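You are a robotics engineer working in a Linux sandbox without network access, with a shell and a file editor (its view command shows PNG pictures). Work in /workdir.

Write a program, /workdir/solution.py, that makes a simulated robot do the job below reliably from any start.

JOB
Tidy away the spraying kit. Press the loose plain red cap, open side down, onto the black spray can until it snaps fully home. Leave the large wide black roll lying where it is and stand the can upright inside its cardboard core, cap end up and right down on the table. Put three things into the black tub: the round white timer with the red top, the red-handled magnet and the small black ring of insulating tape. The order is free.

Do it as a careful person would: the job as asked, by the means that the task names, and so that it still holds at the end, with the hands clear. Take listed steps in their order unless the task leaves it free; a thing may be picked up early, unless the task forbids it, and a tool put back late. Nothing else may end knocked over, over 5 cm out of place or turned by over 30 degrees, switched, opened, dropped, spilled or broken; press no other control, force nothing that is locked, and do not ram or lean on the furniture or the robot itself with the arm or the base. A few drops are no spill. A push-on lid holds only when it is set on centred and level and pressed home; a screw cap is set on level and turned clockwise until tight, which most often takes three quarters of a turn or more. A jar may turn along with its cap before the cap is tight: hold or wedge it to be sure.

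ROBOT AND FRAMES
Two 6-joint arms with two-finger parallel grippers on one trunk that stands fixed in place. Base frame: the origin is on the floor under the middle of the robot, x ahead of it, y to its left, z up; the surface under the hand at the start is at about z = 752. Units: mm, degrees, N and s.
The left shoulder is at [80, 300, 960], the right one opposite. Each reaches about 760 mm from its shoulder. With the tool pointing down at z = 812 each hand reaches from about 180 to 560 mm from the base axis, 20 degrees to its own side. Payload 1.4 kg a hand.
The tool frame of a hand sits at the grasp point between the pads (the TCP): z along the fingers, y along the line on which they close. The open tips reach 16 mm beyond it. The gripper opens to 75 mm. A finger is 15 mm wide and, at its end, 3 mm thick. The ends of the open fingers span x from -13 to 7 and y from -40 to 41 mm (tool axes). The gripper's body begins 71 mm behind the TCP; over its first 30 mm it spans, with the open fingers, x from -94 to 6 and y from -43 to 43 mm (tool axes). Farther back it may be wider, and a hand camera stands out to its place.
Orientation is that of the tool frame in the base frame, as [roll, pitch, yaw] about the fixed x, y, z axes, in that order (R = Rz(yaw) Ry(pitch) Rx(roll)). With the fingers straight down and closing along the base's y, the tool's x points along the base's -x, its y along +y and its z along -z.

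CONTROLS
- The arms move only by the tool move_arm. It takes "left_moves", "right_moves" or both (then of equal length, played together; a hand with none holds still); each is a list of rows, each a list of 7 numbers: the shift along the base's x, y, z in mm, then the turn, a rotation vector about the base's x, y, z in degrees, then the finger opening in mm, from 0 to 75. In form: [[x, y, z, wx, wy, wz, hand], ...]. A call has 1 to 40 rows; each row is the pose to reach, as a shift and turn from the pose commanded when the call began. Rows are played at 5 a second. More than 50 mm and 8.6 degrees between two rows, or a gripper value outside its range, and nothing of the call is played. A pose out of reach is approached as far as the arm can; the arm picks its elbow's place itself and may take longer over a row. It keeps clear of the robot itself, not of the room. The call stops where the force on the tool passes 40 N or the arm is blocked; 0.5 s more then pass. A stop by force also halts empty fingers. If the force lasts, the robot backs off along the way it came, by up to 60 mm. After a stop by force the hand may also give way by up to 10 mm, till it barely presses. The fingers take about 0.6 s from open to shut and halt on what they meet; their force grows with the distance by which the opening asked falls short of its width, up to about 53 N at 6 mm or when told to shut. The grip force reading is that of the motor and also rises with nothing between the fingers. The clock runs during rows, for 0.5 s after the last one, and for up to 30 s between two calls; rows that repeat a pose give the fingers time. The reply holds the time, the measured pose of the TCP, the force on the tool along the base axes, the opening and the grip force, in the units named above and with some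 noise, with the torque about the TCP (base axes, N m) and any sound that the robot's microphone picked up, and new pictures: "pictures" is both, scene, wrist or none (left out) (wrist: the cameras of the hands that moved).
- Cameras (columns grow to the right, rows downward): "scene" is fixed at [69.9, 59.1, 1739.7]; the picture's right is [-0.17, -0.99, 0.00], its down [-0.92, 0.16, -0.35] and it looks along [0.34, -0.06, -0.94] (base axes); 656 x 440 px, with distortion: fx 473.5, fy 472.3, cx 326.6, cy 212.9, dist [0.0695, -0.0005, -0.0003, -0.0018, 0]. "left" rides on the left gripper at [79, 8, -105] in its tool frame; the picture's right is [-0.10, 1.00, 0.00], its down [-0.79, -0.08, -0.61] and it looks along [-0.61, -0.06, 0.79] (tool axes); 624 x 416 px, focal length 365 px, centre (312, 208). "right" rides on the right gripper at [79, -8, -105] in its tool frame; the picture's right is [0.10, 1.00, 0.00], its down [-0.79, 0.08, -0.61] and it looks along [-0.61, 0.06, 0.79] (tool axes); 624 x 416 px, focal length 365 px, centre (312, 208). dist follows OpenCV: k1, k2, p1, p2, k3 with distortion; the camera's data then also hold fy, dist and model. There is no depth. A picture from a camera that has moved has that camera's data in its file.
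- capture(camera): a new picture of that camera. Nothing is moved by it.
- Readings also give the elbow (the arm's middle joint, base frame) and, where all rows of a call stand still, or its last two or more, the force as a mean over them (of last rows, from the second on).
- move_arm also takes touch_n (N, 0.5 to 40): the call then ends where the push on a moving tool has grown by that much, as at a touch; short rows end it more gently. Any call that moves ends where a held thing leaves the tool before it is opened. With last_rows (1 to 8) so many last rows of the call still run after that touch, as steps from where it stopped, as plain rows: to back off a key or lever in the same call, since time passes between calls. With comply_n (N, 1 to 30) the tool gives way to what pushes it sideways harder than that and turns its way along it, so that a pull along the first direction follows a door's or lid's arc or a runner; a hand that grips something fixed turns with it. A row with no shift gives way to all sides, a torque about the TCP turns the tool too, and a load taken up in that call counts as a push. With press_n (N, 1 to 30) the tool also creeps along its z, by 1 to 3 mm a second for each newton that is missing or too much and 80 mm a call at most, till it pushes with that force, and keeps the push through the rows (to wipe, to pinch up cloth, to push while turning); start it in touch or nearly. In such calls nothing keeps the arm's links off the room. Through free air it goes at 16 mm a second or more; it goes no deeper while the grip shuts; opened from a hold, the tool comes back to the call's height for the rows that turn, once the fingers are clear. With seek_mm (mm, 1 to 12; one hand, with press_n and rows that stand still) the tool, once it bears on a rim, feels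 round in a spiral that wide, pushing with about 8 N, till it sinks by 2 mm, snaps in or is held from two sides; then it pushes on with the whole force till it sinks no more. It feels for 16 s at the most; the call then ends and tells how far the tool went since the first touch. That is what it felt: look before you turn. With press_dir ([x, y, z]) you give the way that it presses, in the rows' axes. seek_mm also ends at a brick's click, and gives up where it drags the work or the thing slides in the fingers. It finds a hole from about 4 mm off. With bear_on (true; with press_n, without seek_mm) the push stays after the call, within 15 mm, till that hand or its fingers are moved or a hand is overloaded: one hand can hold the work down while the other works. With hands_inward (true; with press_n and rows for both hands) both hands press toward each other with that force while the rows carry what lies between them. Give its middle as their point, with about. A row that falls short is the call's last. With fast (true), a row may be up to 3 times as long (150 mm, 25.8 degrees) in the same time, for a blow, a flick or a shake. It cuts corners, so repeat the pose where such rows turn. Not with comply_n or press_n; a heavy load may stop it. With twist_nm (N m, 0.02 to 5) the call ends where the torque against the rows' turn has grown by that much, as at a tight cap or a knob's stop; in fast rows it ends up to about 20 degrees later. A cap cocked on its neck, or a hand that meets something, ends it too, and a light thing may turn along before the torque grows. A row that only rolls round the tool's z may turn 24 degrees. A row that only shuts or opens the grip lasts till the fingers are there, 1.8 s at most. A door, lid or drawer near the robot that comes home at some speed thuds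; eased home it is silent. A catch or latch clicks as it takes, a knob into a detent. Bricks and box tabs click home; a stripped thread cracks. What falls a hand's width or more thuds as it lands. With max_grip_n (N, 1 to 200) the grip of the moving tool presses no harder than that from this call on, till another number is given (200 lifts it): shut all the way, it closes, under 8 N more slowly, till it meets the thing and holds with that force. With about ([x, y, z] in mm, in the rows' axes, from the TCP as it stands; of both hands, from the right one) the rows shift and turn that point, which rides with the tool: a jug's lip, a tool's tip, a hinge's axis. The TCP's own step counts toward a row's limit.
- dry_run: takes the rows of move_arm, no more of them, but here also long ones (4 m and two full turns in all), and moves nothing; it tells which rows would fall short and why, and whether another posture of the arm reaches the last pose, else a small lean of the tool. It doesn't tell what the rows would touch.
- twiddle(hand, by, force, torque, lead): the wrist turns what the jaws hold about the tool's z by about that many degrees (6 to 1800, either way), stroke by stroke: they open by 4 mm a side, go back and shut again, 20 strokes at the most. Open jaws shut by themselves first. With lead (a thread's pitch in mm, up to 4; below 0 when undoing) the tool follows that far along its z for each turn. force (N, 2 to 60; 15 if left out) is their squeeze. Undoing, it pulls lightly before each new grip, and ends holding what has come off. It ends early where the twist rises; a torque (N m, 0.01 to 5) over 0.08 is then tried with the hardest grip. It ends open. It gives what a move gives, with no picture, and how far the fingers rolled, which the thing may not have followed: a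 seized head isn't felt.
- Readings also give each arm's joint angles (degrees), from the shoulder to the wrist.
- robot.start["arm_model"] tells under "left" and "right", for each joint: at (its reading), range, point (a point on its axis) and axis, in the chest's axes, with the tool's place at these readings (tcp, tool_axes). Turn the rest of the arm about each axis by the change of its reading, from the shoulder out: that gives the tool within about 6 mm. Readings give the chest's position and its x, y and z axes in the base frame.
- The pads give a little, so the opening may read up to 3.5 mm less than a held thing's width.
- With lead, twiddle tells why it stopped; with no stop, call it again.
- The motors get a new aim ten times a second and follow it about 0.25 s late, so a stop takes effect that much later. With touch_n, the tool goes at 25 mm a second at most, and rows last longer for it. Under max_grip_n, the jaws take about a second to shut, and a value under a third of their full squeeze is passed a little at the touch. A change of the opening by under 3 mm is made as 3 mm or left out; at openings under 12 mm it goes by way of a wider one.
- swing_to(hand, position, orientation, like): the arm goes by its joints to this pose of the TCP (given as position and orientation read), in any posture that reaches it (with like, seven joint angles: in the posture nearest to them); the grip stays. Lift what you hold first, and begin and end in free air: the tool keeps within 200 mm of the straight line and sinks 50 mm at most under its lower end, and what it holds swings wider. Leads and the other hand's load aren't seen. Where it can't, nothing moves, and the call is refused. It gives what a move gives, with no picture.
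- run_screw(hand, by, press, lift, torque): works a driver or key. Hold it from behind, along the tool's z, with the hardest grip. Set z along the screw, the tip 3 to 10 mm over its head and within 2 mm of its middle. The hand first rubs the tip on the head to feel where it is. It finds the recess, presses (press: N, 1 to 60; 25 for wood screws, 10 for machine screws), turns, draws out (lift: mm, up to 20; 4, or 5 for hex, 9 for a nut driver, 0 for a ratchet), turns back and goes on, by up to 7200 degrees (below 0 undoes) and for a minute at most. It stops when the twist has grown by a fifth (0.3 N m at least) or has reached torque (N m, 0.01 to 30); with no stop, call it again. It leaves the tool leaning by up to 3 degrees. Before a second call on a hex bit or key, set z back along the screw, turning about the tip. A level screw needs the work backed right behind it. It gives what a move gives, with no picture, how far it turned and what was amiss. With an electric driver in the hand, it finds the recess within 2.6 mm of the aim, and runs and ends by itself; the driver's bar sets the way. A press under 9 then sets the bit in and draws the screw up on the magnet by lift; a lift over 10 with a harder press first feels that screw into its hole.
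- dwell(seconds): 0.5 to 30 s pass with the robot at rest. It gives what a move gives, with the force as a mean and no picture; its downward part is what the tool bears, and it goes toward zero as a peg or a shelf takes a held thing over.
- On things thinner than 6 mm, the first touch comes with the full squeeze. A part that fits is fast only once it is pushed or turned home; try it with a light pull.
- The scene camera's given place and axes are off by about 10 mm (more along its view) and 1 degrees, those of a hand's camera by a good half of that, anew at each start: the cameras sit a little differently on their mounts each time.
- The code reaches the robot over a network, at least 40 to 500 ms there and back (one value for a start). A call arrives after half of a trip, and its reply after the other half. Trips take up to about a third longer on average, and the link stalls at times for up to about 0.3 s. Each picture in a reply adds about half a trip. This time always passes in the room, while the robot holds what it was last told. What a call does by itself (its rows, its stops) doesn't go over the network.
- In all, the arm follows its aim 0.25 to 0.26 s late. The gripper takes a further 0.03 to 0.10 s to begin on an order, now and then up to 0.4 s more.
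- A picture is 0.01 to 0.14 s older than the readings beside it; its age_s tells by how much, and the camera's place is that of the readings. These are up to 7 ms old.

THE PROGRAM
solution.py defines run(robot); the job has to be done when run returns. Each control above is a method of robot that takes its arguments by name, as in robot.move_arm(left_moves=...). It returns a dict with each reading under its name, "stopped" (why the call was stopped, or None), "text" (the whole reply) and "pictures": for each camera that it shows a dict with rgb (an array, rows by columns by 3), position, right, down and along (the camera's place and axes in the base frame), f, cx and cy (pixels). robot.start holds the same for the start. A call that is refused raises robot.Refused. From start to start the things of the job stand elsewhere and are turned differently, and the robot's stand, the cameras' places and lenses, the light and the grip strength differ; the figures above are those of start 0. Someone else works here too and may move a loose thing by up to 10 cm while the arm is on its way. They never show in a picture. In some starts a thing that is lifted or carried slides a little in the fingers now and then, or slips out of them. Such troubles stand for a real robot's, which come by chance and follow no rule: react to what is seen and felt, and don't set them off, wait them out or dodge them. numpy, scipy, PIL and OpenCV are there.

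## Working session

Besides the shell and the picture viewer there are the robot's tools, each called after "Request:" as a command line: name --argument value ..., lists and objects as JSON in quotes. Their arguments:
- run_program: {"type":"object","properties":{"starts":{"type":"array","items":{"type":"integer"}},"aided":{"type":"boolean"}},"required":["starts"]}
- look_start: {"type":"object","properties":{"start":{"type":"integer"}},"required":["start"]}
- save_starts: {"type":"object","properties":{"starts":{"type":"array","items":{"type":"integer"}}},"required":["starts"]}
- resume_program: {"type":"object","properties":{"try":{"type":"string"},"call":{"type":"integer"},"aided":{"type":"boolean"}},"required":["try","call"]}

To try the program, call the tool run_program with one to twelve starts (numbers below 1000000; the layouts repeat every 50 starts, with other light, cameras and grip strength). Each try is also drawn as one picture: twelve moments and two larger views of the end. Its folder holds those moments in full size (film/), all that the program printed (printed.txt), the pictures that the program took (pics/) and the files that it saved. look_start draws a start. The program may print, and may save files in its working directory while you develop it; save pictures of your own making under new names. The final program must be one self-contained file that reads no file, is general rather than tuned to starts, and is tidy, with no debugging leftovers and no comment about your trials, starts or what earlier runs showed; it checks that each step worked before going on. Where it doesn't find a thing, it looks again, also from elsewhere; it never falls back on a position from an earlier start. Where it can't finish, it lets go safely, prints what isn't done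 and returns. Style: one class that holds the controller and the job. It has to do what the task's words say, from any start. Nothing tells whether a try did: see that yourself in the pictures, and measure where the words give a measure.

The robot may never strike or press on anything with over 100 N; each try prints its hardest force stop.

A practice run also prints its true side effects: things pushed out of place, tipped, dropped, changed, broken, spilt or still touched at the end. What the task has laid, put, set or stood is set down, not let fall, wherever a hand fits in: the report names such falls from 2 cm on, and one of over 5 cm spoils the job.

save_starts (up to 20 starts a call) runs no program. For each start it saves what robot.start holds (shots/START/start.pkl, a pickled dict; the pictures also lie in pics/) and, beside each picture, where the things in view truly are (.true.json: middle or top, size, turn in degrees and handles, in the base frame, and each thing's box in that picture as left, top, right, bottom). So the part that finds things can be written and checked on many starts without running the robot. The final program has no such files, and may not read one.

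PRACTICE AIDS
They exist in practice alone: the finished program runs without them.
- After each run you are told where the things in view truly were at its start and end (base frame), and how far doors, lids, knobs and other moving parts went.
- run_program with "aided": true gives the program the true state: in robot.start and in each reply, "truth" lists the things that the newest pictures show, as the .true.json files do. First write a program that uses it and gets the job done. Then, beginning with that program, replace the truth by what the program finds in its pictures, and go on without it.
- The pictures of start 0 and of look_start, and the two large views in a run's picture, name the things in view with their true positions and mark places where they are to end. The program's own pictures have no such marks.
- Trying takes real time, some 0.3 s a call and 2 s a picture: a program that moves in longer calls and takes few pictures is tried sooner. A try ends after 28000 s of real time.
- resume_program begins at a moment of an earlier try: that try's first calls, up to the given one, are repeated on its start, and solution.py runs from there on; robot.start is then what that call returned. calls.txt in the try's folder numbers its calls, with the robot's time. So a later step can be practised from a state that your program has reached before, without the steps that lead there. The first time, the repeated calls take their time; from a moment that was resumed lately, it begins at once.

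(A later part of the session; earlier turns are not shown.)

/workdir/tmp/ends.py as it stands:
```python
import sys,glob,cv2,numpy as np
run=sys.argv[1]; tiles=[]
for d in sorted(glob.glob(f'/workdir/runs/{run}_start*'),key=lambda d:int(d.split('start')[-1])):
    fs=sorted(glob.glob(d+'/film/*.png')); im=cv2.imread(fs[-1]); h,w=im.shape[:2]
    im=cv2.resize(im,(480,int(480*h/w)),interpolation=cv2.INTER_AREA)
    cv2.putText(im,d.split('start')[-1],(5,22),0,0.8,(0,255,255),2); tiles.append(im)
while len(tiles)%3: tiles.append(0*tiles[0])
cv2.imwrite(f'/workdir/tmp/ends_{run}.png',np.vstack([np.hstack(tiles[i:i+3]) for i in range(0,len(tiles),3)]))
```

View /workdir/tmp/ends_026.png

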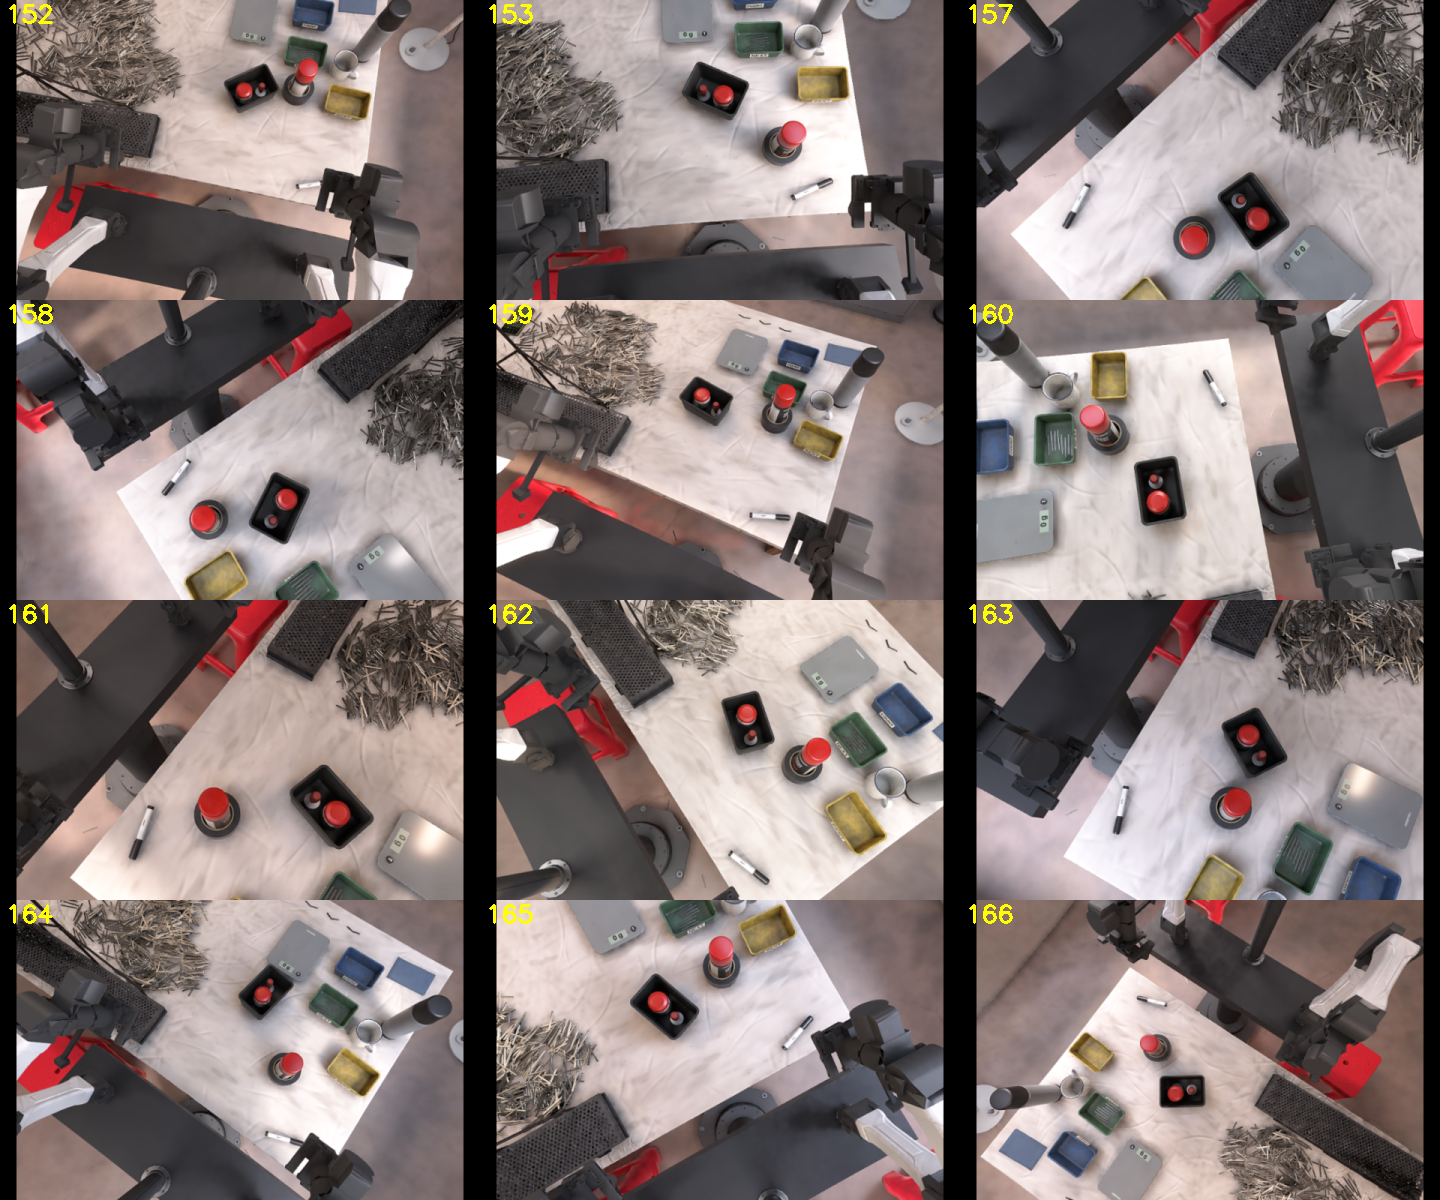

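Request:
run_program --starts '[167,168,170,173,175,179,224,229,232,233,278,288]'

```text
start 167: the program ran to its end; ended at 581 s after 285 calls; force stops 0; side effects: none; picture: runs/027_start167/film.png
truly, at the start (base frame, mm): spray can middle [401.0, 4.0, 839.0], turned 68.0 degrees; work table middle [785.0, 450.0, 375.0], turned -90.0 degrees; insulating tape middle [406.0, 323.0, 759.0], turned -29.0 degrees; plastic tub middle [631.0, 74.0, 792.0], turned -179.0 degrees; pick-up magnet middle [490.0, -265.0, 785.0], turned -154.0 degrees; kitchen timer middle [659.0, 243.0, 767.0], turned 158.0 degrees; marker pen middle [375.0, -220.0, 759.0], turned -70.0 degrees; lid middle [470.0, 170.0, 776.0], turned -90.0 degrees; heaped strip middle [572.0, 455.0, 756.0], turned -54.0 degrees; heaped strip middle [578.0, 459.0, 758.0], turned -36.0 degrees; heaped strip middle [538.0, 501.0, 758.0], turned -58.0 degrees; heaped strip middle [565.0, 481.0, 756.0], turned -30.0 degrees; heaped strip middle [582.0, 465.0, 756.0], turned 56.0 degrees; heaped strip middle [628.0, 385.0, 756.0], turned -38.0 degrees; heaped strip middle [632.0, 374.0, 755.0], turned 1.0 degrees; heaped strip middle [578.0, 476.0, 760.0], turned -15.0 degrees
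truly, at the end (base frame, mm): spray can middle [619.0, -78.0, 839.0], turned 48.0 degrees; work table middle [785.0, 450.0, 375.0], turned -90.0 degrees; insulating tape middle [586.0, 90.0, 763.0], turned -88.0 degrees; plastic tub middle [600.0, 84.0, 792.0], turned -179.0 degrees; pick-up magnet middle [644.0, 78.0, 789.0], turned -139.0 degrees; kitchen timer middle [581.0, 83.0, 790.0], turned 105.0 degrees; marker pen middle [375.0, -220.0, 759.0], turned -70.0 degrees
truly, parts that move: dial turns from 0 (shut) to 355 (open) degrees: 0 at the start, 0 to 0.1 on the way, 0.1 at the end; digital scale tare button slides from 0 (shut) to 2 (open) mm: -0 at the start, -0 to -0 on the way, -0 at the end
Looking again: the magnet is no longer where it was.
Looking again: the can met something on its way down.
The job is done.

start 168: the program ran to its end; ended at 398 s after 254 calls; force stops 0; side effects: none; picture: runs/027_start168/film.png
truly, at the start (base frame, mm): spray can middle [354.0, -105.0, 839.0], turned 90.0 degrees; work table middle [735.0, 350.0, 375.0], turned -90.0 degrees; insulating tape middle [315.0, 193.0, 759.0], turned 155.0 degrees; plastic tub middle [699.0, 12.0, 792.0], turned 10.0 degrees; pick-up magnet middle [496.0, -351.0, 785.0], turned -85.0 degrees; kitchen timer middle [485.0, 192.0, 767.0], turned -32.0 degrees; marker pen middle [325.0, -320.0, 759.0], turned -70.0 degrees; duct tape middle [460.0, -230.0, 774.0], turned -90.0 degrees; dial middle [485.0, 192.0, 798.0], turned to 0.0 degrees (shut 0.0, open 355.0); heaped strip middle [488.0, 401.0, 758.0], turned -58.0 degrees; heaped strip middle [522.0, 355.0, 756.0], turned -54.0 degrees; heaped strip middle [528.0, 359.0, 758.0],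 turned -36.0 degrees; heaped strip middle [515.0, 381.0, 756.0], turned -30.0 degrees; heaped strip middle [528.0, 376.0, 760.0], turned -15.0 degrees; heaped strip middle [523.0, 370.0, 751.0], turned -52.0 degrees; heaped strip middle [532.0, 365.0, 756.0], turned 56.0 degrees
truly, at the end (base frame, mm): spray can middle [460.0, -229.0, 839.0], turned 66.0 degrees; work table middle [735.0, 350.0, 375.0], turned -90.0 degrees; insulating tape middle [727.0, 32.0, 763.0], turned -152.0 degrees; plastic tub middle [691.0, 22.0, 792.0], turned 9.0 degrees; pick-up magnet middle [658.0, 5.0, 789.0], turned -59.0 degrees; kitchen timer middle [731.0, 30.0, 790.0], turned -42.0 degrees; lid middle [460.0, -229.0, 923.0], turned -126.0 degrees; marker pen middle [325.0, -320.0, 759.0], turned -70.0 degrees; duct tape middle [460.0, -230.0, 774.0], turned -90.0 degrees; coating rack middle [365.0, 612.0, 1156.0], turned 2.0 degrees; heaped strip middle [488.0, 401.0, 758.0], turned -58.0 degrees; heaped strip middle [483.0, 449.0, 771.0], turned -74.0 degrees; heaped strip middle [491.0, 444.0, 773.0], turned -74.0 degrees; heaped strip middle [493.0, 441.0, 771.0], turned -73.0 degrees; heaped strip middle [504.0, 425.0, 766.0], turned -13.0 degrees; heaped strip middle [467.0, 462.0, 754.0], turned -87.0 degrees
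truly, parts that move: dial turns from 0 (shut) to 355 (open) degrees: 0 at the start, 0 to 0 on the way, 0 at the end
Looking again: the timer is no longer where it was.
The job is done.

start 170: the program ran to its end; ended at 503 s after 261 calls; force stops 0; side effects: none; picture: runs/027_start170/film.png
truly, at the start (base frame, mm): spray can middle [324.0, -158.0, 839.0], turned 108.0 degrees; work table middle [735.0, 350.0, 375.0], turned -90.0 degrees; insulating tape middle [439.0, 193.0, 759.0], turned 54.0 degrees; plastic tub middle [654.0, -22.0, 792.0], turned 128.0 degrees; pick-up magnet middle [528.0, -226.0, 785.0], turned -78.0 degrees; kitchen timer middle [641.0, 163.0, 767.0], turned -37.0 degrees; marker pen middle [325.0, -320.0, 759.0], turned -70.0 degrees; heaped strip middle [488.0, 401.0, 758.0], turned -58.0 degrees; heaped strip middle [522.0, 355.0, 756.0], turned -54.0 degrees; heaped strip middle [528.0, 359.0, 758.0], turned -36.0 degrees; heaped strip middle [515.0, 381.0, 756.0], turned -30.0 degrees; heaped strip middle [528.0, 376.0, 760.0], turned -15.0 degrees; heaped strip middle [523.0, 370.0, 751.0], turned -52.0 degrees; heaped strip middle [532.0, 365.0, 756.0], turned 56.0 degrees; heaped strip middle [498.0, 411.0, 753.0], turned -24.0 degrees; heaped strip middle [525.0, 378.0, 752.0], turned -43.0 degrees
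truly, at the end (base frame, mm): spray can middle [678.0, -200.0, 839.0], turned 90.0 degrees; work table middle [735.0, 350.0, 375.0], turned -90.0 degrees; insulating tape middle [627.0, 1.0, 763.0], turned 54.0 degrees; plastic tub middle [641.0, -24.0, 792.0], turned 127.0 degrees; pick-up magnet middle [662.0, -60.0, 789.0], turned -65.0 degrees; kitchen timer middle [625.0, 5.0, 790.0], turned -75.0 degrees; marker pen middle [325.0, -320.0, 759.0], turned -70.0 degrees; coating rack middle [365.0, 612.0, 1156.0], turned 2.0 degrees; heaped strip middle [488.0, 401.0, 758.0], turned -58.0 degrees; heaped strip middle [483.0, 449.0, 771.0], turned -74.0 degrees; heaped strip middle [491.0, 444.0, 773.0], turned -74.0 degrees; heaped strip middle [493.0, 441.0, 771.0], turned -73.0 degrees; heaped strip middle [467.0, 447.0, 753.0], turned -85.0 degrees; heaped strip middle [489.0, 447.0, 768.0], turned -77.0 degrees; heaped strip middle [504.0, 425.0, 766.0], turned -13.0 degrees; heaped strip middle [467.0, 462.0, 754.0], turned -87.0 degrees
truly, parts that move: dial turns from 0 (shut) to 355 (open) degrees: 0 at the start, 0 to 0.2 on the way, 0.2 at the end; digital scale tare button slides from 0 (shut) to 2 (open) mm: -0 at the start, -0 to -0 on the way, -0 at the end
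Looking again: the can has slipped from the fingers.
The job is done.

start 173: the program ran to its end; ended at 625 s after 294 calls; force stops 0; side effects: none; picture: runs/027_start173/film.png
truly, at the start (base frame, mm): spray can middle [384.0, 32.0, 839.0], turned -24.0 degrees; work table middle [835.0, 500.0, 375.0], turned -90.0 degrees; insulating tape middle [616.0, 249.0, 759.0], turned 122.0 degrees; plastic tub middle [746.0, 125.0, 792.0], turned -84.0 degrees; pick-up magnet middle [573.0, -268.0, 785.0], turned -180.0 degrees; kitchen timer middle [756.0, 324.0, 767.0], turned -107.0 degrees; lid middle [520.0, 220.0, 776.0], turned -90.0 degrees; marker pen middle [425.0, -170.0, 759.0], turned -70.0 degrees; duct tape middle [569.0, -37.0, 774.0], turned -90.0 degrees; heaped strip middle [622.0, 505.0, 756.0], turned -54.0 degrees; heaped strip middle [682.0, 424.0, 755.0], turned 1.0 degrees; heaped strip middle [628.0, 509.0, 758.0], turned -36.0 degrees; heaped strip middle [678.0, 435.0, 756.0], turned -38.0 degrees; heaped strip middle [588.0, 551.0, 758.0], turned -58.0 degrees; heaped strip middle [681.0, 442.0, 755.0], turned -48.0 degrees; heaped strip middle [615.0, 531.0, 756.0], turned -30.0 degrees
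truly, at the end (base frame, mm): spray can middle [569.0, -37.0, 839.0], turned -43.0 degrees; work table middle [835.0, 500.0, 375.0], turned -90.0 degrees; insulating tape middle [735.0, 148.0, 763.0], turned 177.0 degrees; plastic tub middle [734.0, 126.0, 792.0], turned -85.0 degrees; pick-up magnet middle [749.0, 85.0, 789.0], turned -104.0 degrees; kitchen timer middle [739.0, 147.0, 790.0], turned -102.0 degrees; marker pen middle [425.0, -170.0, 759.0], turned -70.0 degrees; lid middle [569.0, -37.0, 923.0], turned -138.0 degrees
truly, parts that move: dial turns from 0 (shut) to 355 (open) degrees: 0 at the start, 0 to 0 on the way, 0 at the end
The job is done.

start 175: the program ran to its end; ended at 383 s after 236 calls; force stops 0; side effects: none; picture: runs/027_start175/film.png
truly, at the start (base frame, mm): spray can middle [375.0, -156.0, 839.0], turned 120.0 degrees; work table middle [685.0, 350.0, 375.0], turned -90.0 degrees; insulating tape middle [406.0, 199.0, 759.0], turned -163.0 degrees; plastic tub middle [640.0, 3.0, 792.0], turned -109.0 degrees; pick-up magnet middle [361.0, -362.0, 785.0], turned -161.0 degrees; kitchen timer middle [561.0, 164.0, 767.0], turned -24.0 degrees; duct tape middle [472.0, -326.0, 774.0], turned -90.0 degrees; heaped strip middle [472.0, 355.0, 756.0], turned -54.0 degrees; heaped strip middle [478.0, 359.0, 758.0], turned -36.0 degrees; heaped strip middle [438.0, 401.0, 758.0], turned -58.0 degrees; heaped strip middle [465.0, 381.0, 756.0], turned -30.0 degrees; heaped strip middle [478.0, 376.0, 760.0], turned -15.0 degrees; heaped strip middle [482.0, 365.0, 756.0], turned 56.0 degrees; heaped strip middle [473.0, 370.0, 751.0], turned -52.0 degrees; heaped strip middle [475.0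, 378.0, 752.0], turned -43.0 degrees; marker pen middle [275.0, -320.0, 759.0], turned -70.0 degrees
truly, at the end (base frame, mm): spray can middle [474.0, -326.0, 839.0], turned 94.0 degrees; work table middle [685.0, 350.0, 375.0], turned -90.0 degrees; insulating tape middle [637.0, 12.0, 763.0], turned -166.0 degrees; plastic tub middle [627.0, -11.0, 792.0], turned -110.0 degrees; pick-up magnet middle [620.0, -48.0, 789.0], turned -117.0 degrees; kitchen timer middle [635.0, 16.0, 790.0], turned -17.0 degrees; lid middle [474.0, -326.0, 923.0], turned -146.0 degrees; marker pen middle [275.0, -320.0, 759.0], turned -70.0 degrees; duct tape middle [472.0, -326.0, 774.0], turned -90.0 degrees; heaped strip middle [438.0, 401.0, 758.0], turned -58.0 degrees; coating rack middle [315.0, 612.0, 1156.0], turned 2.0 degrees; heaped strip middle [441.0, 444.0, 773.0], turned -74.0 degrees; heaped strip middle [433.0, 449.0, 771.0], turned -74.0 degrees; heaped strip middle [439.0, 447.0, 768.0], turned -77.0 degrees; heaped strip middle [454.0, 425.0, 766.0], turned -13.0 degrees; heaped strip middle [472.0, 355.0, 756.0], turned -54.0 degrees
truly, parts that move: dial turns from 0 (shut) to 355 (open) degrees: 0 at the start, 0 to 0 on the way, 0 at the end; digital scale tare button slides from 0 (shut) to 2 (open) mm: -0 at the start, -0 to -0 on the way, -0 at the end
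The job is done.

start 179: the program ran to its end; ended at 419 s after 248 calls; force stops 0; side effects: none; picture: runs/027_start179/film.png
truly, at the start (base frame, mm): spray can middle [399.0, -190.0, 839.0], turned -11.0 degrees; work table middle [735.0, 350.0, 375.0], turned -90.0 degrees; insulating tape middle [416.0, 195.0, 759.0], turned -77.0 degrees; plastic tub middle [660.0, 89.0, 792.0], turned -81.0 degrees; pick-up magnet middle [431.0, -394.0, 785.0], turned -141.0 degrees; kitchen timer middle [537.0, 177.0, 767.0], turned 6.0 degrees; marker pen middle [325.0, -320.0, 759.0], turned -70.0 degrees; duct tape middle [508.0, -243.0, 774.0], turned -90.0 degrees; heaped strip middle [488.0, 401.0, 758.0], turned -58.0 degrees; heaped strip middle [522.0, 355.0, 756.0], turned -54.0 degrees; heaped strip middle [528.0, 359.0, 758.0], turned -36.0 degrees; heaped strip middle [515.0, 381.0, 756.0], turned -30.0 degrees; heaped strip middle [528.0, 376.0, 760.0], turned -15.0 degrees; heaped strip middle [523.0, 370.0, 751.0], turned -52.0 degrees; heaped strip middle [532.0, 365.0, 756.0], turned 56.0 degrees; heaped strip middle [498.0, 411.0, 753.0], turned -24.0 degrees
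truly, at the end (base frame, mm): spray can middle [507.0, -243.0, 839.0], turned -21.0 degrees; work table middle [735.0, 350.0, 375.0], turned -90.0 degrees; insulating tape middle [655.0, 46.0, 763.0], turned 179.0 degrees; plastic tub middle [647.0, 79.0, 792.0], turned -82.0 degrees; pick-up magnet middle [649.0, 116.0, 789.0], turned -95.0 degrees; kitchen timer middle [657.0, 48.0, 790.0], turned -15.0 degrees; lid middle [507.0, -243.0, 923.0], turned -128.0 degrees; marker pen middle [325.0, -320.0, 759.0], turned -70.0 degrees; coating rack middle [365.0, 612.0, 1156.0], turned 2.0 degrees; duct tape middle [508.0, -243.0, 774.0], turned -90.0 degrees; heaped strip middle [488.0, 401.0, 758.0], turned -58.0 degrees; heaped strip middle [483.0, 449.0, 771.0], turned -74.0 degrees; heaped strip middle [491.0, 444.0, 773.0], turned -74.0 degrees; heaped strip middle [504.0, 425.0, 766.0], turned -13.0 degrees; heaped strip middle [467.0, 462.0, 754.0], turned -87.0 degrees; heaped strip middle [500.0, 435.0, 764.0], turned -45.0 degrees
truly, parts that move: dial turns from 0 (shut) to 355 (open) degrees: 0 at the start, 0 to 0.1 on the way, 0.1 at the end; digital scale tare button slides from 0 (shut) to 2 (open) mm: -0 at the start, -0 to -0 on the way, -0 at the end
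Looking again: the left hand met something on its way down to the tub.
The job is done.

start 224: the program ran to its end; ended at 323 s after 196 calls; force stops 0; side effects: none; picture: runs/027_start224/film.png
truly, at the start (base frame, mm): spray can middle [303.0, -122.0, 839.0], turned 160.0 degrees; work table middle [685.0, 350.0, 375.0], turned -90.0 degrees; insulating tape middle [265.0, 209.0, 759.0], turned 126.0 degrees; plastic tub middle [557.0, 4.0, 792.0], turned 12.0 degrees; pick-up magnet middle [344.0, -401.0, 785.0], turned 176.0 degrees; kitchen timer middle [503.0, 189.0, 767.0], turned 46.0 degrees; duct tape middle [457.0, -288.0, 774.0], turned -90.0 degrees; heaped strip middle [472.0, 355.0, 756.0], turned -54.0 degrees; heaped strip middle [478.0, 359.0, 758.0], turned -36.0 degrees; heaped strip middle [438.0, 401.0, 758.0], turned -58.0 degrees; marker pen middle [275.0, -320.0, 759.0], turned -70.0 degrees; heaped strip middle [478.0, 376.0, 760.0], turned -15.0 degrees; heaped strip middle [465.0, 381.0, 756.0], turned -30.0 degrees; heaped strip middle [482.0, 365.0, 756.0], turned 56.0 degrees; heaped strip middle [473.0, 370.0, 751.0], turned -52.0 degrees; heaped strip middle [475.0, 378.0, 752.0], turned -43.0 degrees
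truly, at the end (base frame, mm): spray can middle [458.0, -288.0, 839.0], turned 126.0 degrees; work table middle [685.0, 350.0, 375.0], turned -90.0 degrees; insulating tape middle [580.0, 9.0, 763.0], turned 44.0 degrees; plastic tub middle [557.0, 4.0, 792.0], turned 12.0 degrees; pick-up magnet middle [519.0, -2.0, 789.0], turned -136.0 degrees; kitchen timer middle [589.0, 6.0, 790.0], turned 21.0 degrees; lid middle [458.0, -288.0, 923.0], turned -138.0 degrees; marker pen middle [275.0, -320.0, 759.0], turned -70.0 degrees; duct tape middle [457.0, -288.0, 774.0], turned -90.0 degrees; heaped strip middle [438.0, 401.0, 758.0], turned -58.0 degrees; coating rack middle [315.0, 612.0, 1156.0], turned 2.0 degrees; heaped strip middle [441.0, 444.0, 773.0], turned -74.0 degrees; heaped strip middle [433.0, 449.0, 771.0], turned -74.0 degrees; heaped strip middle [439.0, 447.0, 768.0], turned -77.0 degrees; heaped strip middle [454.0, 425.0, 766.0], turned -13.0 degrees; heaped strip middle [472.0, 355.0, 756.0], turned -54.0 degrees
truly, parts that move: dial turns from 0 (shut) to 355 (open) degrees: 0 at the start, 0 to 0 on the way, 0 at the end; digital scale tare button slides from 0 (shut) to 2 (open) mm: -0 at the start, -0 to -0 on the way, -0 at the end
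The job is done.

start 229: the program ran to its end; ended at 367 s after 230 calls; force stops 0; side effects: none; picture: runs/027_start229/film.png
truly, at the start (base frame, mm): spray can middle [399.0, -190.0, 839.0], turned -11.0 degrees; work table middle [735.0, 350.0, 375.0], turned -90.0 degrees; insulating tape middle [416.0, 195.0, 759.0], turned -77.0 degrees; plastic tub middle [660.0, 89.0, 792.0], turned -81.0 degrees; pick-up magnet middle [431.0, -394.0, 785.0], turned -141.0 degrees; kitchen timer middle [537.0, 177.0, 767.0], turned 6.0 degrees; marker pen middle [325.0, -320.0, 759.0], turned -70.0 degrees; duct tape middle [508.0, -243.0, 774.0], turned -90.0 degrees; heaped strip middle [488.0, 401.0, 758.0], turned -58.0 degrees; heaped strip middle [522.0, 355.0, 756.0], turned -54.0 degrees; heaped strip middle [528.0, 359.0, 758.0], turned -36.0 degrees; heaped strip middle [515.0, 381.0, 756.0], turned -30.0 degrees; heaped strip middle [528.0, 376.0, 760.0], turned -15.0 degrees; heaped strip middle [523.0, 370.0, 751.0], turned -52.0 degrees; heaped strip middle [532.0, 365.0, 756.0], turned 56.0 degrees; heaped strip middle [498.0, 411.0, 753.0], turned -24.0 degrees
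truly, at the end (base frame, mm): spray can middle [509.0, -242.0, 839.0], turned -21.0 degrees; work table middle [735.0, 350.0, 375.0], turned -90.0 degrees; insulating tape middle [647.0, 52.0, 763.0], turned -82.0 degrees; plastic tub middle [645.0, 78.0, 792.0], turned -82.0 degrees; pick-up magnet middle [647.0, 119.0, 789.0], turned -99.0 degrees; kitchen timer middle [651.0, 48.0, 790.0], turned -13.0 degrees; lid middle [509.0, -242.0, 923.0], turned -128.0 degrees; marker pen middle [325.0, -320.0, 759.0], turned -70.0 degrees; coating rack middle [365.0, 612.0, 1156.0], turned 2.0 degrees; duct tape middle [508.0, -243.0, 774.0], turned -90.0 degrees; heaped strip middle [488.0, 401.0, 758.0], turned -58.0 degrees; heaped strip middle [483.0, 449.0, 771.0], turned -74.0 degrees; heaped strip middle [491.0, 444.0, 773.0], turned -74.0 degrees; heaped strip middle [504.0, 425.0, 766.0], turned -13.0 degrees; heaped strip middle [467.0, 462.0, 754.0], turned -87.0 degrees; heaped strip middle [465.0, 471.0, 756.0], turned -86.0 degrees
truly, parts that move: dial turns from 0 (shut) to 355 (open) degrees: 0 at the start, 0 to 0.1 on the way, 0.1 at the end; digital scale tare button slides from 0 (shut) to 2 (open) mm: -0 at the start, -0 to -0 on the way, -0 at the end
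The job is done.

start 232: the program ran to its end; ended at 539 s after 320 calls; force stops 0; side effects: none; picture: runs/027_start232/film.png
truly, at the start (base frame, mm): spray can middle [442.0, -172.0, 839.0], turned 107.0 degrees; work table middle [785.0, 350.0, 375.0], turned -90.0 degrees; insulating tape middle [466.0, 181.0, 759.0], turned 129.0 degrees; plastic tub middle [769.0, 96.0, 792.0], turned -81.0 degrees; pick-up magnet middle [574.0, -354.0, 785.0], turned 142.0 degrees; kitchen timer middle [565.0, 134.0, 767.0], turned -120.0 degrees; marker pen middle [375.0, -320.0, 759.0], turned -70.0 degrees; heaped strip middle [538.0, 401.0, 758.0], turned -58.0 degrees; heaped strip middle [572.0, 355.0, 756.0], turned -54.0 degrees; heaped strip middle [565.0, 381.0, 756.0], turned -30.0 degrees; heaped strip middle [578.0, 359.0, 758.0], turned -36.0 degrees; heaped strip middle [517.0, 447.0, 753.0], turned -85.0 degrees; heaped strip middle [573.0, 370.0, 751.0], turned -52.0 degrees; heaped strip middle [533.0, 449.0, 771.0], turned -74.0 degrees; heaped strip middle [541.0, 444.0, 773.0], turned -74.0 degrees; heaped strip middle [578.0, 376.0, 760.0], turned -15.0 degrees
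truly, at the end (base frame, mm): spray can middle [601.0, -169.0, 839.0], turned 102.0 degrees; work table middle [785.0, 350.0, 375.0], turned -90.0 degrees; insulating tape middle [754.0, 124.0, 763.0], turned 145.0 degrees; plastic tub middle [755.0, 104.0, 792.0], turned -81.0 degrees; pick-up magnet middle [761.0, 63.0, 789.0], turned -179.0 degrees; kitchen timer middle [759.0, 130.0, 790.0], turned -150.0 degrees; marker pen middle [375.0, -320.0, 759.0], turned -70.0 degrees; lid middle [601.0, -169.0, 923.0], turned -123.0 degrees; coating rack middle [415.0, 612.0, 1156.0], turned 2.0 degrees; heaped strip middle [538.0, 401.0, 758.0], turned -58.0 degrees; heaped strip middle [533.0, 449.0, 771.0], turned -74.0 degrees; heaped strip middle [541.0, 444.0, 773.0], turned -74.0 degrees; heaped strip middle [517.0, 462.0, 754.0], turned -87.0 degrees; heaped strip middle [515.0, 471.0, 756.0], turned -86.0 degrees; heaped strip middle [554.0, 425.0, 766.0], turned -13.0 degrees; heaped strip middle [550.0, 435.0, 764.0], turned -45.0 degrees
truly, parts that move: dial turns from 0 (shut) to 355 (open) degrees: 0 at the start, 0 to 0.1 on the way, 0.1 at the end
The job is done.

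start 233: the program ran to its end; ended at 508 s after 310 calls; force stops 0; side effects: none; picture: runs/027_start233/film.png
truly, at the start (base frame, mm): spray can middle [441.0, -39.0, 839.0], turned -123.0 degrees; work table middle [885.0, 450.0, 375.0], turned -90.0 degrees; insulating tape middle [529.0, 315.0, 759.0], turned -110.0 degrees; plastic tub middle [723.0, 71.0, 792.0], turned -27.0 degrees; pick-up magnet middle [606.0, -276.0, 785.0], turned -138.0 degrees; kitchen timer middle [689.0, 298.0, 767.0], turned 89.0 degrees; marker pen middle [475.0, -220.0, 759.0], turned -70.0 degrees; lid middle [570.0, 170.0, 776.0], turned -90.0 degrees; dial middle [689.0, 298.0, 798.0], turned to 0.0 degrees (shut 0.0, open 355.0); duct tape middle [672.0, -147.0, 774.0], turned -90.0 degrees; heaped strip middle [638.0, 501.0, 758.0], turned -58.0 degrees; heaped strip middle [672.0, 455.0, 756.0], turned -54.0 degrees; heaped strip middle [678.0, 459.0, 758.0], turned -36.0 degrees; heaped strip middle [665.0, 481.0, 756.0], turned -30.0 degrees; heaped strip middle [682.0, 465.0, 756.0], turned 56.0 degrees; heaped strip middle [678.0, 476.0, 760.0], turned -15.0 degrees
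truly, at the end (base frame, mm): spray can middle [674.0, -148.0, 839.0], turned -143.0 degrees; work table middle [885.0, 450.0, 375.0], turned -90.0 degrees; insulating tape middle [737.0, 50.0, 763.0], turned -157.0 degrees; plastic tub middle [712.0, 71.0, 792.0], turned -27.0 degrees; pick-up magnet middle [679.0, 81.0, 789.0], turned -143.0 degrees; kitchen timer middle [746.0, 49.0, 790.0], turned 57.0 degrees; marker pen middle [475.0, -220.0, 759.0], turned -70.0 degrees
truly, parts that move: dial turns from 0 (shut) to 355 (open) degrees: 0 at the start, 0 to 0 on the way, 0 at the end
The job is done.

start 278: the program ran to its end; ended at 309 s after 177 calls; force stops 0; side effects: none; picture: runs/027_start278/film.png
truly, at the start (base frame, mm): spray can middle [236.0, -194.0, 839.0], turned -120.0 degrees; work table middle [767.0, -202.0, 375.0], turned -135.0 degrees; insulating tape middle [420.0, -120.0, 759.0], turned 149.0 degrees; plastic tub middle [429.0, -373.0, 792.0], turned 13.0 degrees; pick-up magnet middle [100.0, -569.0, 785.0], turned -23.0 degrees; kitchen timer middle [569.0, -228.0, 767.0], turned -41.0 degrees; lid middle [346.0, -177.0, 776.0], turned -135.0 degrees; dial middle [569.0, -228.0, 798.0], turned to 0.0 degrees (shut 0.0, open 355.0); duct tape middle [271.0, -497.0, 774.0], turned -135.0 degrees; heaped strip middle [605.0, -147.0, 755.0], turned -44.0 degrees; heaped strip middle [610.0, -137.0, 756.0], turned -83.0 degrees; heaped strip middle [613.0, -143.0, 751.0], turned -105.0 degrees; heaped strip middle [618.0, -145.0, 753.0], turned -83.0 degrees; heaped strip middle [643.0, -179.0, 756.0], turned -97.0 degrees; heaped strip middle [625.0, -145.0, 760.0], turned -98.0 degrees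; heaped strip middle [617.0, -134.0, 755.0], turned -93.0 degrees
truly, at the end (base frame, mm): spray can middle [270.0, -497.0, 839.0], turned 152.0 degrees; work table middle [767.0, -202.0, 375.0], turned -135.0 degrees; insulating tape middle [455.0, -367.0, 763.0], turned 65.0 degrees; plastic tub middle [433.0, -374.0, 792.0], turned 14.0 degrees; pick-up magnet middle [396.0, -391.0, 789.0], turned 31.0 degrees; kitchen timer middle [463.0, -366.0, 790.0], turned -70.0 degrees; lid middle [270.0, -497.0, 923.0], turned 121.0 degrees; dial middle [463.0, -366.0, 821.0], turned to 0.0 degrees (shut 0.0, open 355.0); duct tape middle [271.0, -497.0, 774.0], turned -135.0 degrees; marker pen middle [4.0, -385.0, 759.0], turned -115.0 degrees
truly, parts that move: dial turns from 0 (shut) to 355 (open) degrees: 0 at the start, 0 to 0 on the way, 0 at the end; digital scale tare button slides from 0 (shut) to 2 (open) mm: -0 at the start, -0 to -0 on the way, -0 at the end
The job is done.

start 288: the program ran to its end; ended at 306 s after 174 calls; force stops 0; side effects: none; picture: runs/027_start288/film.png
truly, at the start (base frame, mm): spray can middle [300.0, 181.0, 839.0], turned -94.0 degrees; work table middle [272.0, 838.0, 375.0], turned -45.0 degrees; insulating tape middle [228.0, 525.0, 759.0], turned 44.0 degrees; plastic tub middle [472.0, 485.0, 792.0], turned -29.0 degrees; pick-up magnet middle [456.0, 176.0, 785.0], turned -42.0 degrees; kitchen timer middle [408.0, 675.0, 767.0], turned 145.0 degrees; duct tape middle [552.0, 323.0, 774.0], turned -45.0 degrees; lid middle [247.0, 417.0, 776.0], turned -45.0 degrees; marker pen middle [456.0, 74.0, 759.0], turned -25.0 degrees; reject tub middle [732.0, 258.0, 775.0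], turned -49.0 degrees; spare strip middle [687.0, 494.0, 755.0], turned -48.0 degrees; spare strip middle [696.0, 499.0, 755.0], turned -46.0 degrees; dial middle [408.0, 675.0, 798.0], turned to 0.0 degrees (shut 0.0, open 355.0); spare strip middle [697.0, 511.0, 755.0], turned -45.0 degrees; spare strip middle [712.0, 511.0, 755.0], turned -43.0 degrees; top-up tub middle [721.0, 509.0, 775.0], turned -47.0 degrees
truly, at the end (base frame, mm): spray can middle [550.0, 325.0, 839.0], turned -65.0 degrees; work table middle [272.0, 838.0, 375.0], turned -45.0 degrees; insulating tape middle [444.0, 501.0, 763.0], turned 10.0 degrees; plastic tub middle [474.0, 486.0, 792.0], turned -29.0 degrees; pick-up magnet middle [506.0, 459.0, 789.0], turned 10.0 degrees; kitchen timer middle [448.0, 504.0, 790.0], turned 115.0 degrees; lid middle [550.0, 325.0, 923.0], turned -113.0 degrees; dial middle [448.0, 504.0, 821.0], turned to 0.0 degrees (shut 0.0, open 355.0); duct tape middle [552.0, 323.0, 774.0], turned -45.0 degrees; marker pen middle [456.0, 74.0, 759.0], turned -25.0 degrees
truly, parts that move: dial turns from 0 (shut) to 355 (open) degrees: 0 at the start, 0 to 0 on the way, 0 at the end; digital scale tare button slides from 0 (shut) to 2 (open) mm: -0 at the start, -0 to -0 on the way, -0 at the end
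The job is done.
```

```bash
cd /workdir && python tmp/ends.py 027
cmp solution.py runs/027_start167/solution.py && echo same; ls runs/027_start179/pics | head -80 | tr '\n' ' '
```

```text
same
000_left.json 000_left.png 000_right.json 000_right.png 000_scene.json 000_scene.png 011_scene.json 011_scene.png 014_right.json 014_right.png 016_right.json 016_right.png 019_right.json 019_right.png 021_right.json 021_right.png 028_right.json 028_right.png 033_right.json 033_right.png 037_right.json 037_right.png 041_right.json 041_right.png 057_right.json 057_right.png 061_scene.json 061_scene.png 064_left.json 064_left.png 066_left.json 066_left.png 069_left.json 069_left.png 072_left.json 072_left.png 085_scene.json 085_scene.png 088_left.json 088_left.png 093_left.json 093_left.png 109_left.json 109_left.png 113_scene.json 113_scene.png 116_right.json 116_right.png 122_right.json 122_right.png 127_right.json 127_right.png 131_right.json 131_right.png 135_right.json 135_right.png 149_right.json 149_right.png 152_scene.json 152_scene.png 155_left.json 155_left.png 160_left.json 160_left.png 164_left.json 164_left.png 167_left.json 167_left.png 170_left.json 170_left.png 183_left.json 183_left.png 186_scene.json 186_scene.png 188_left.json 188_left.png 193_left.json 193_left.png 197_left.json 197_left.png 
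```

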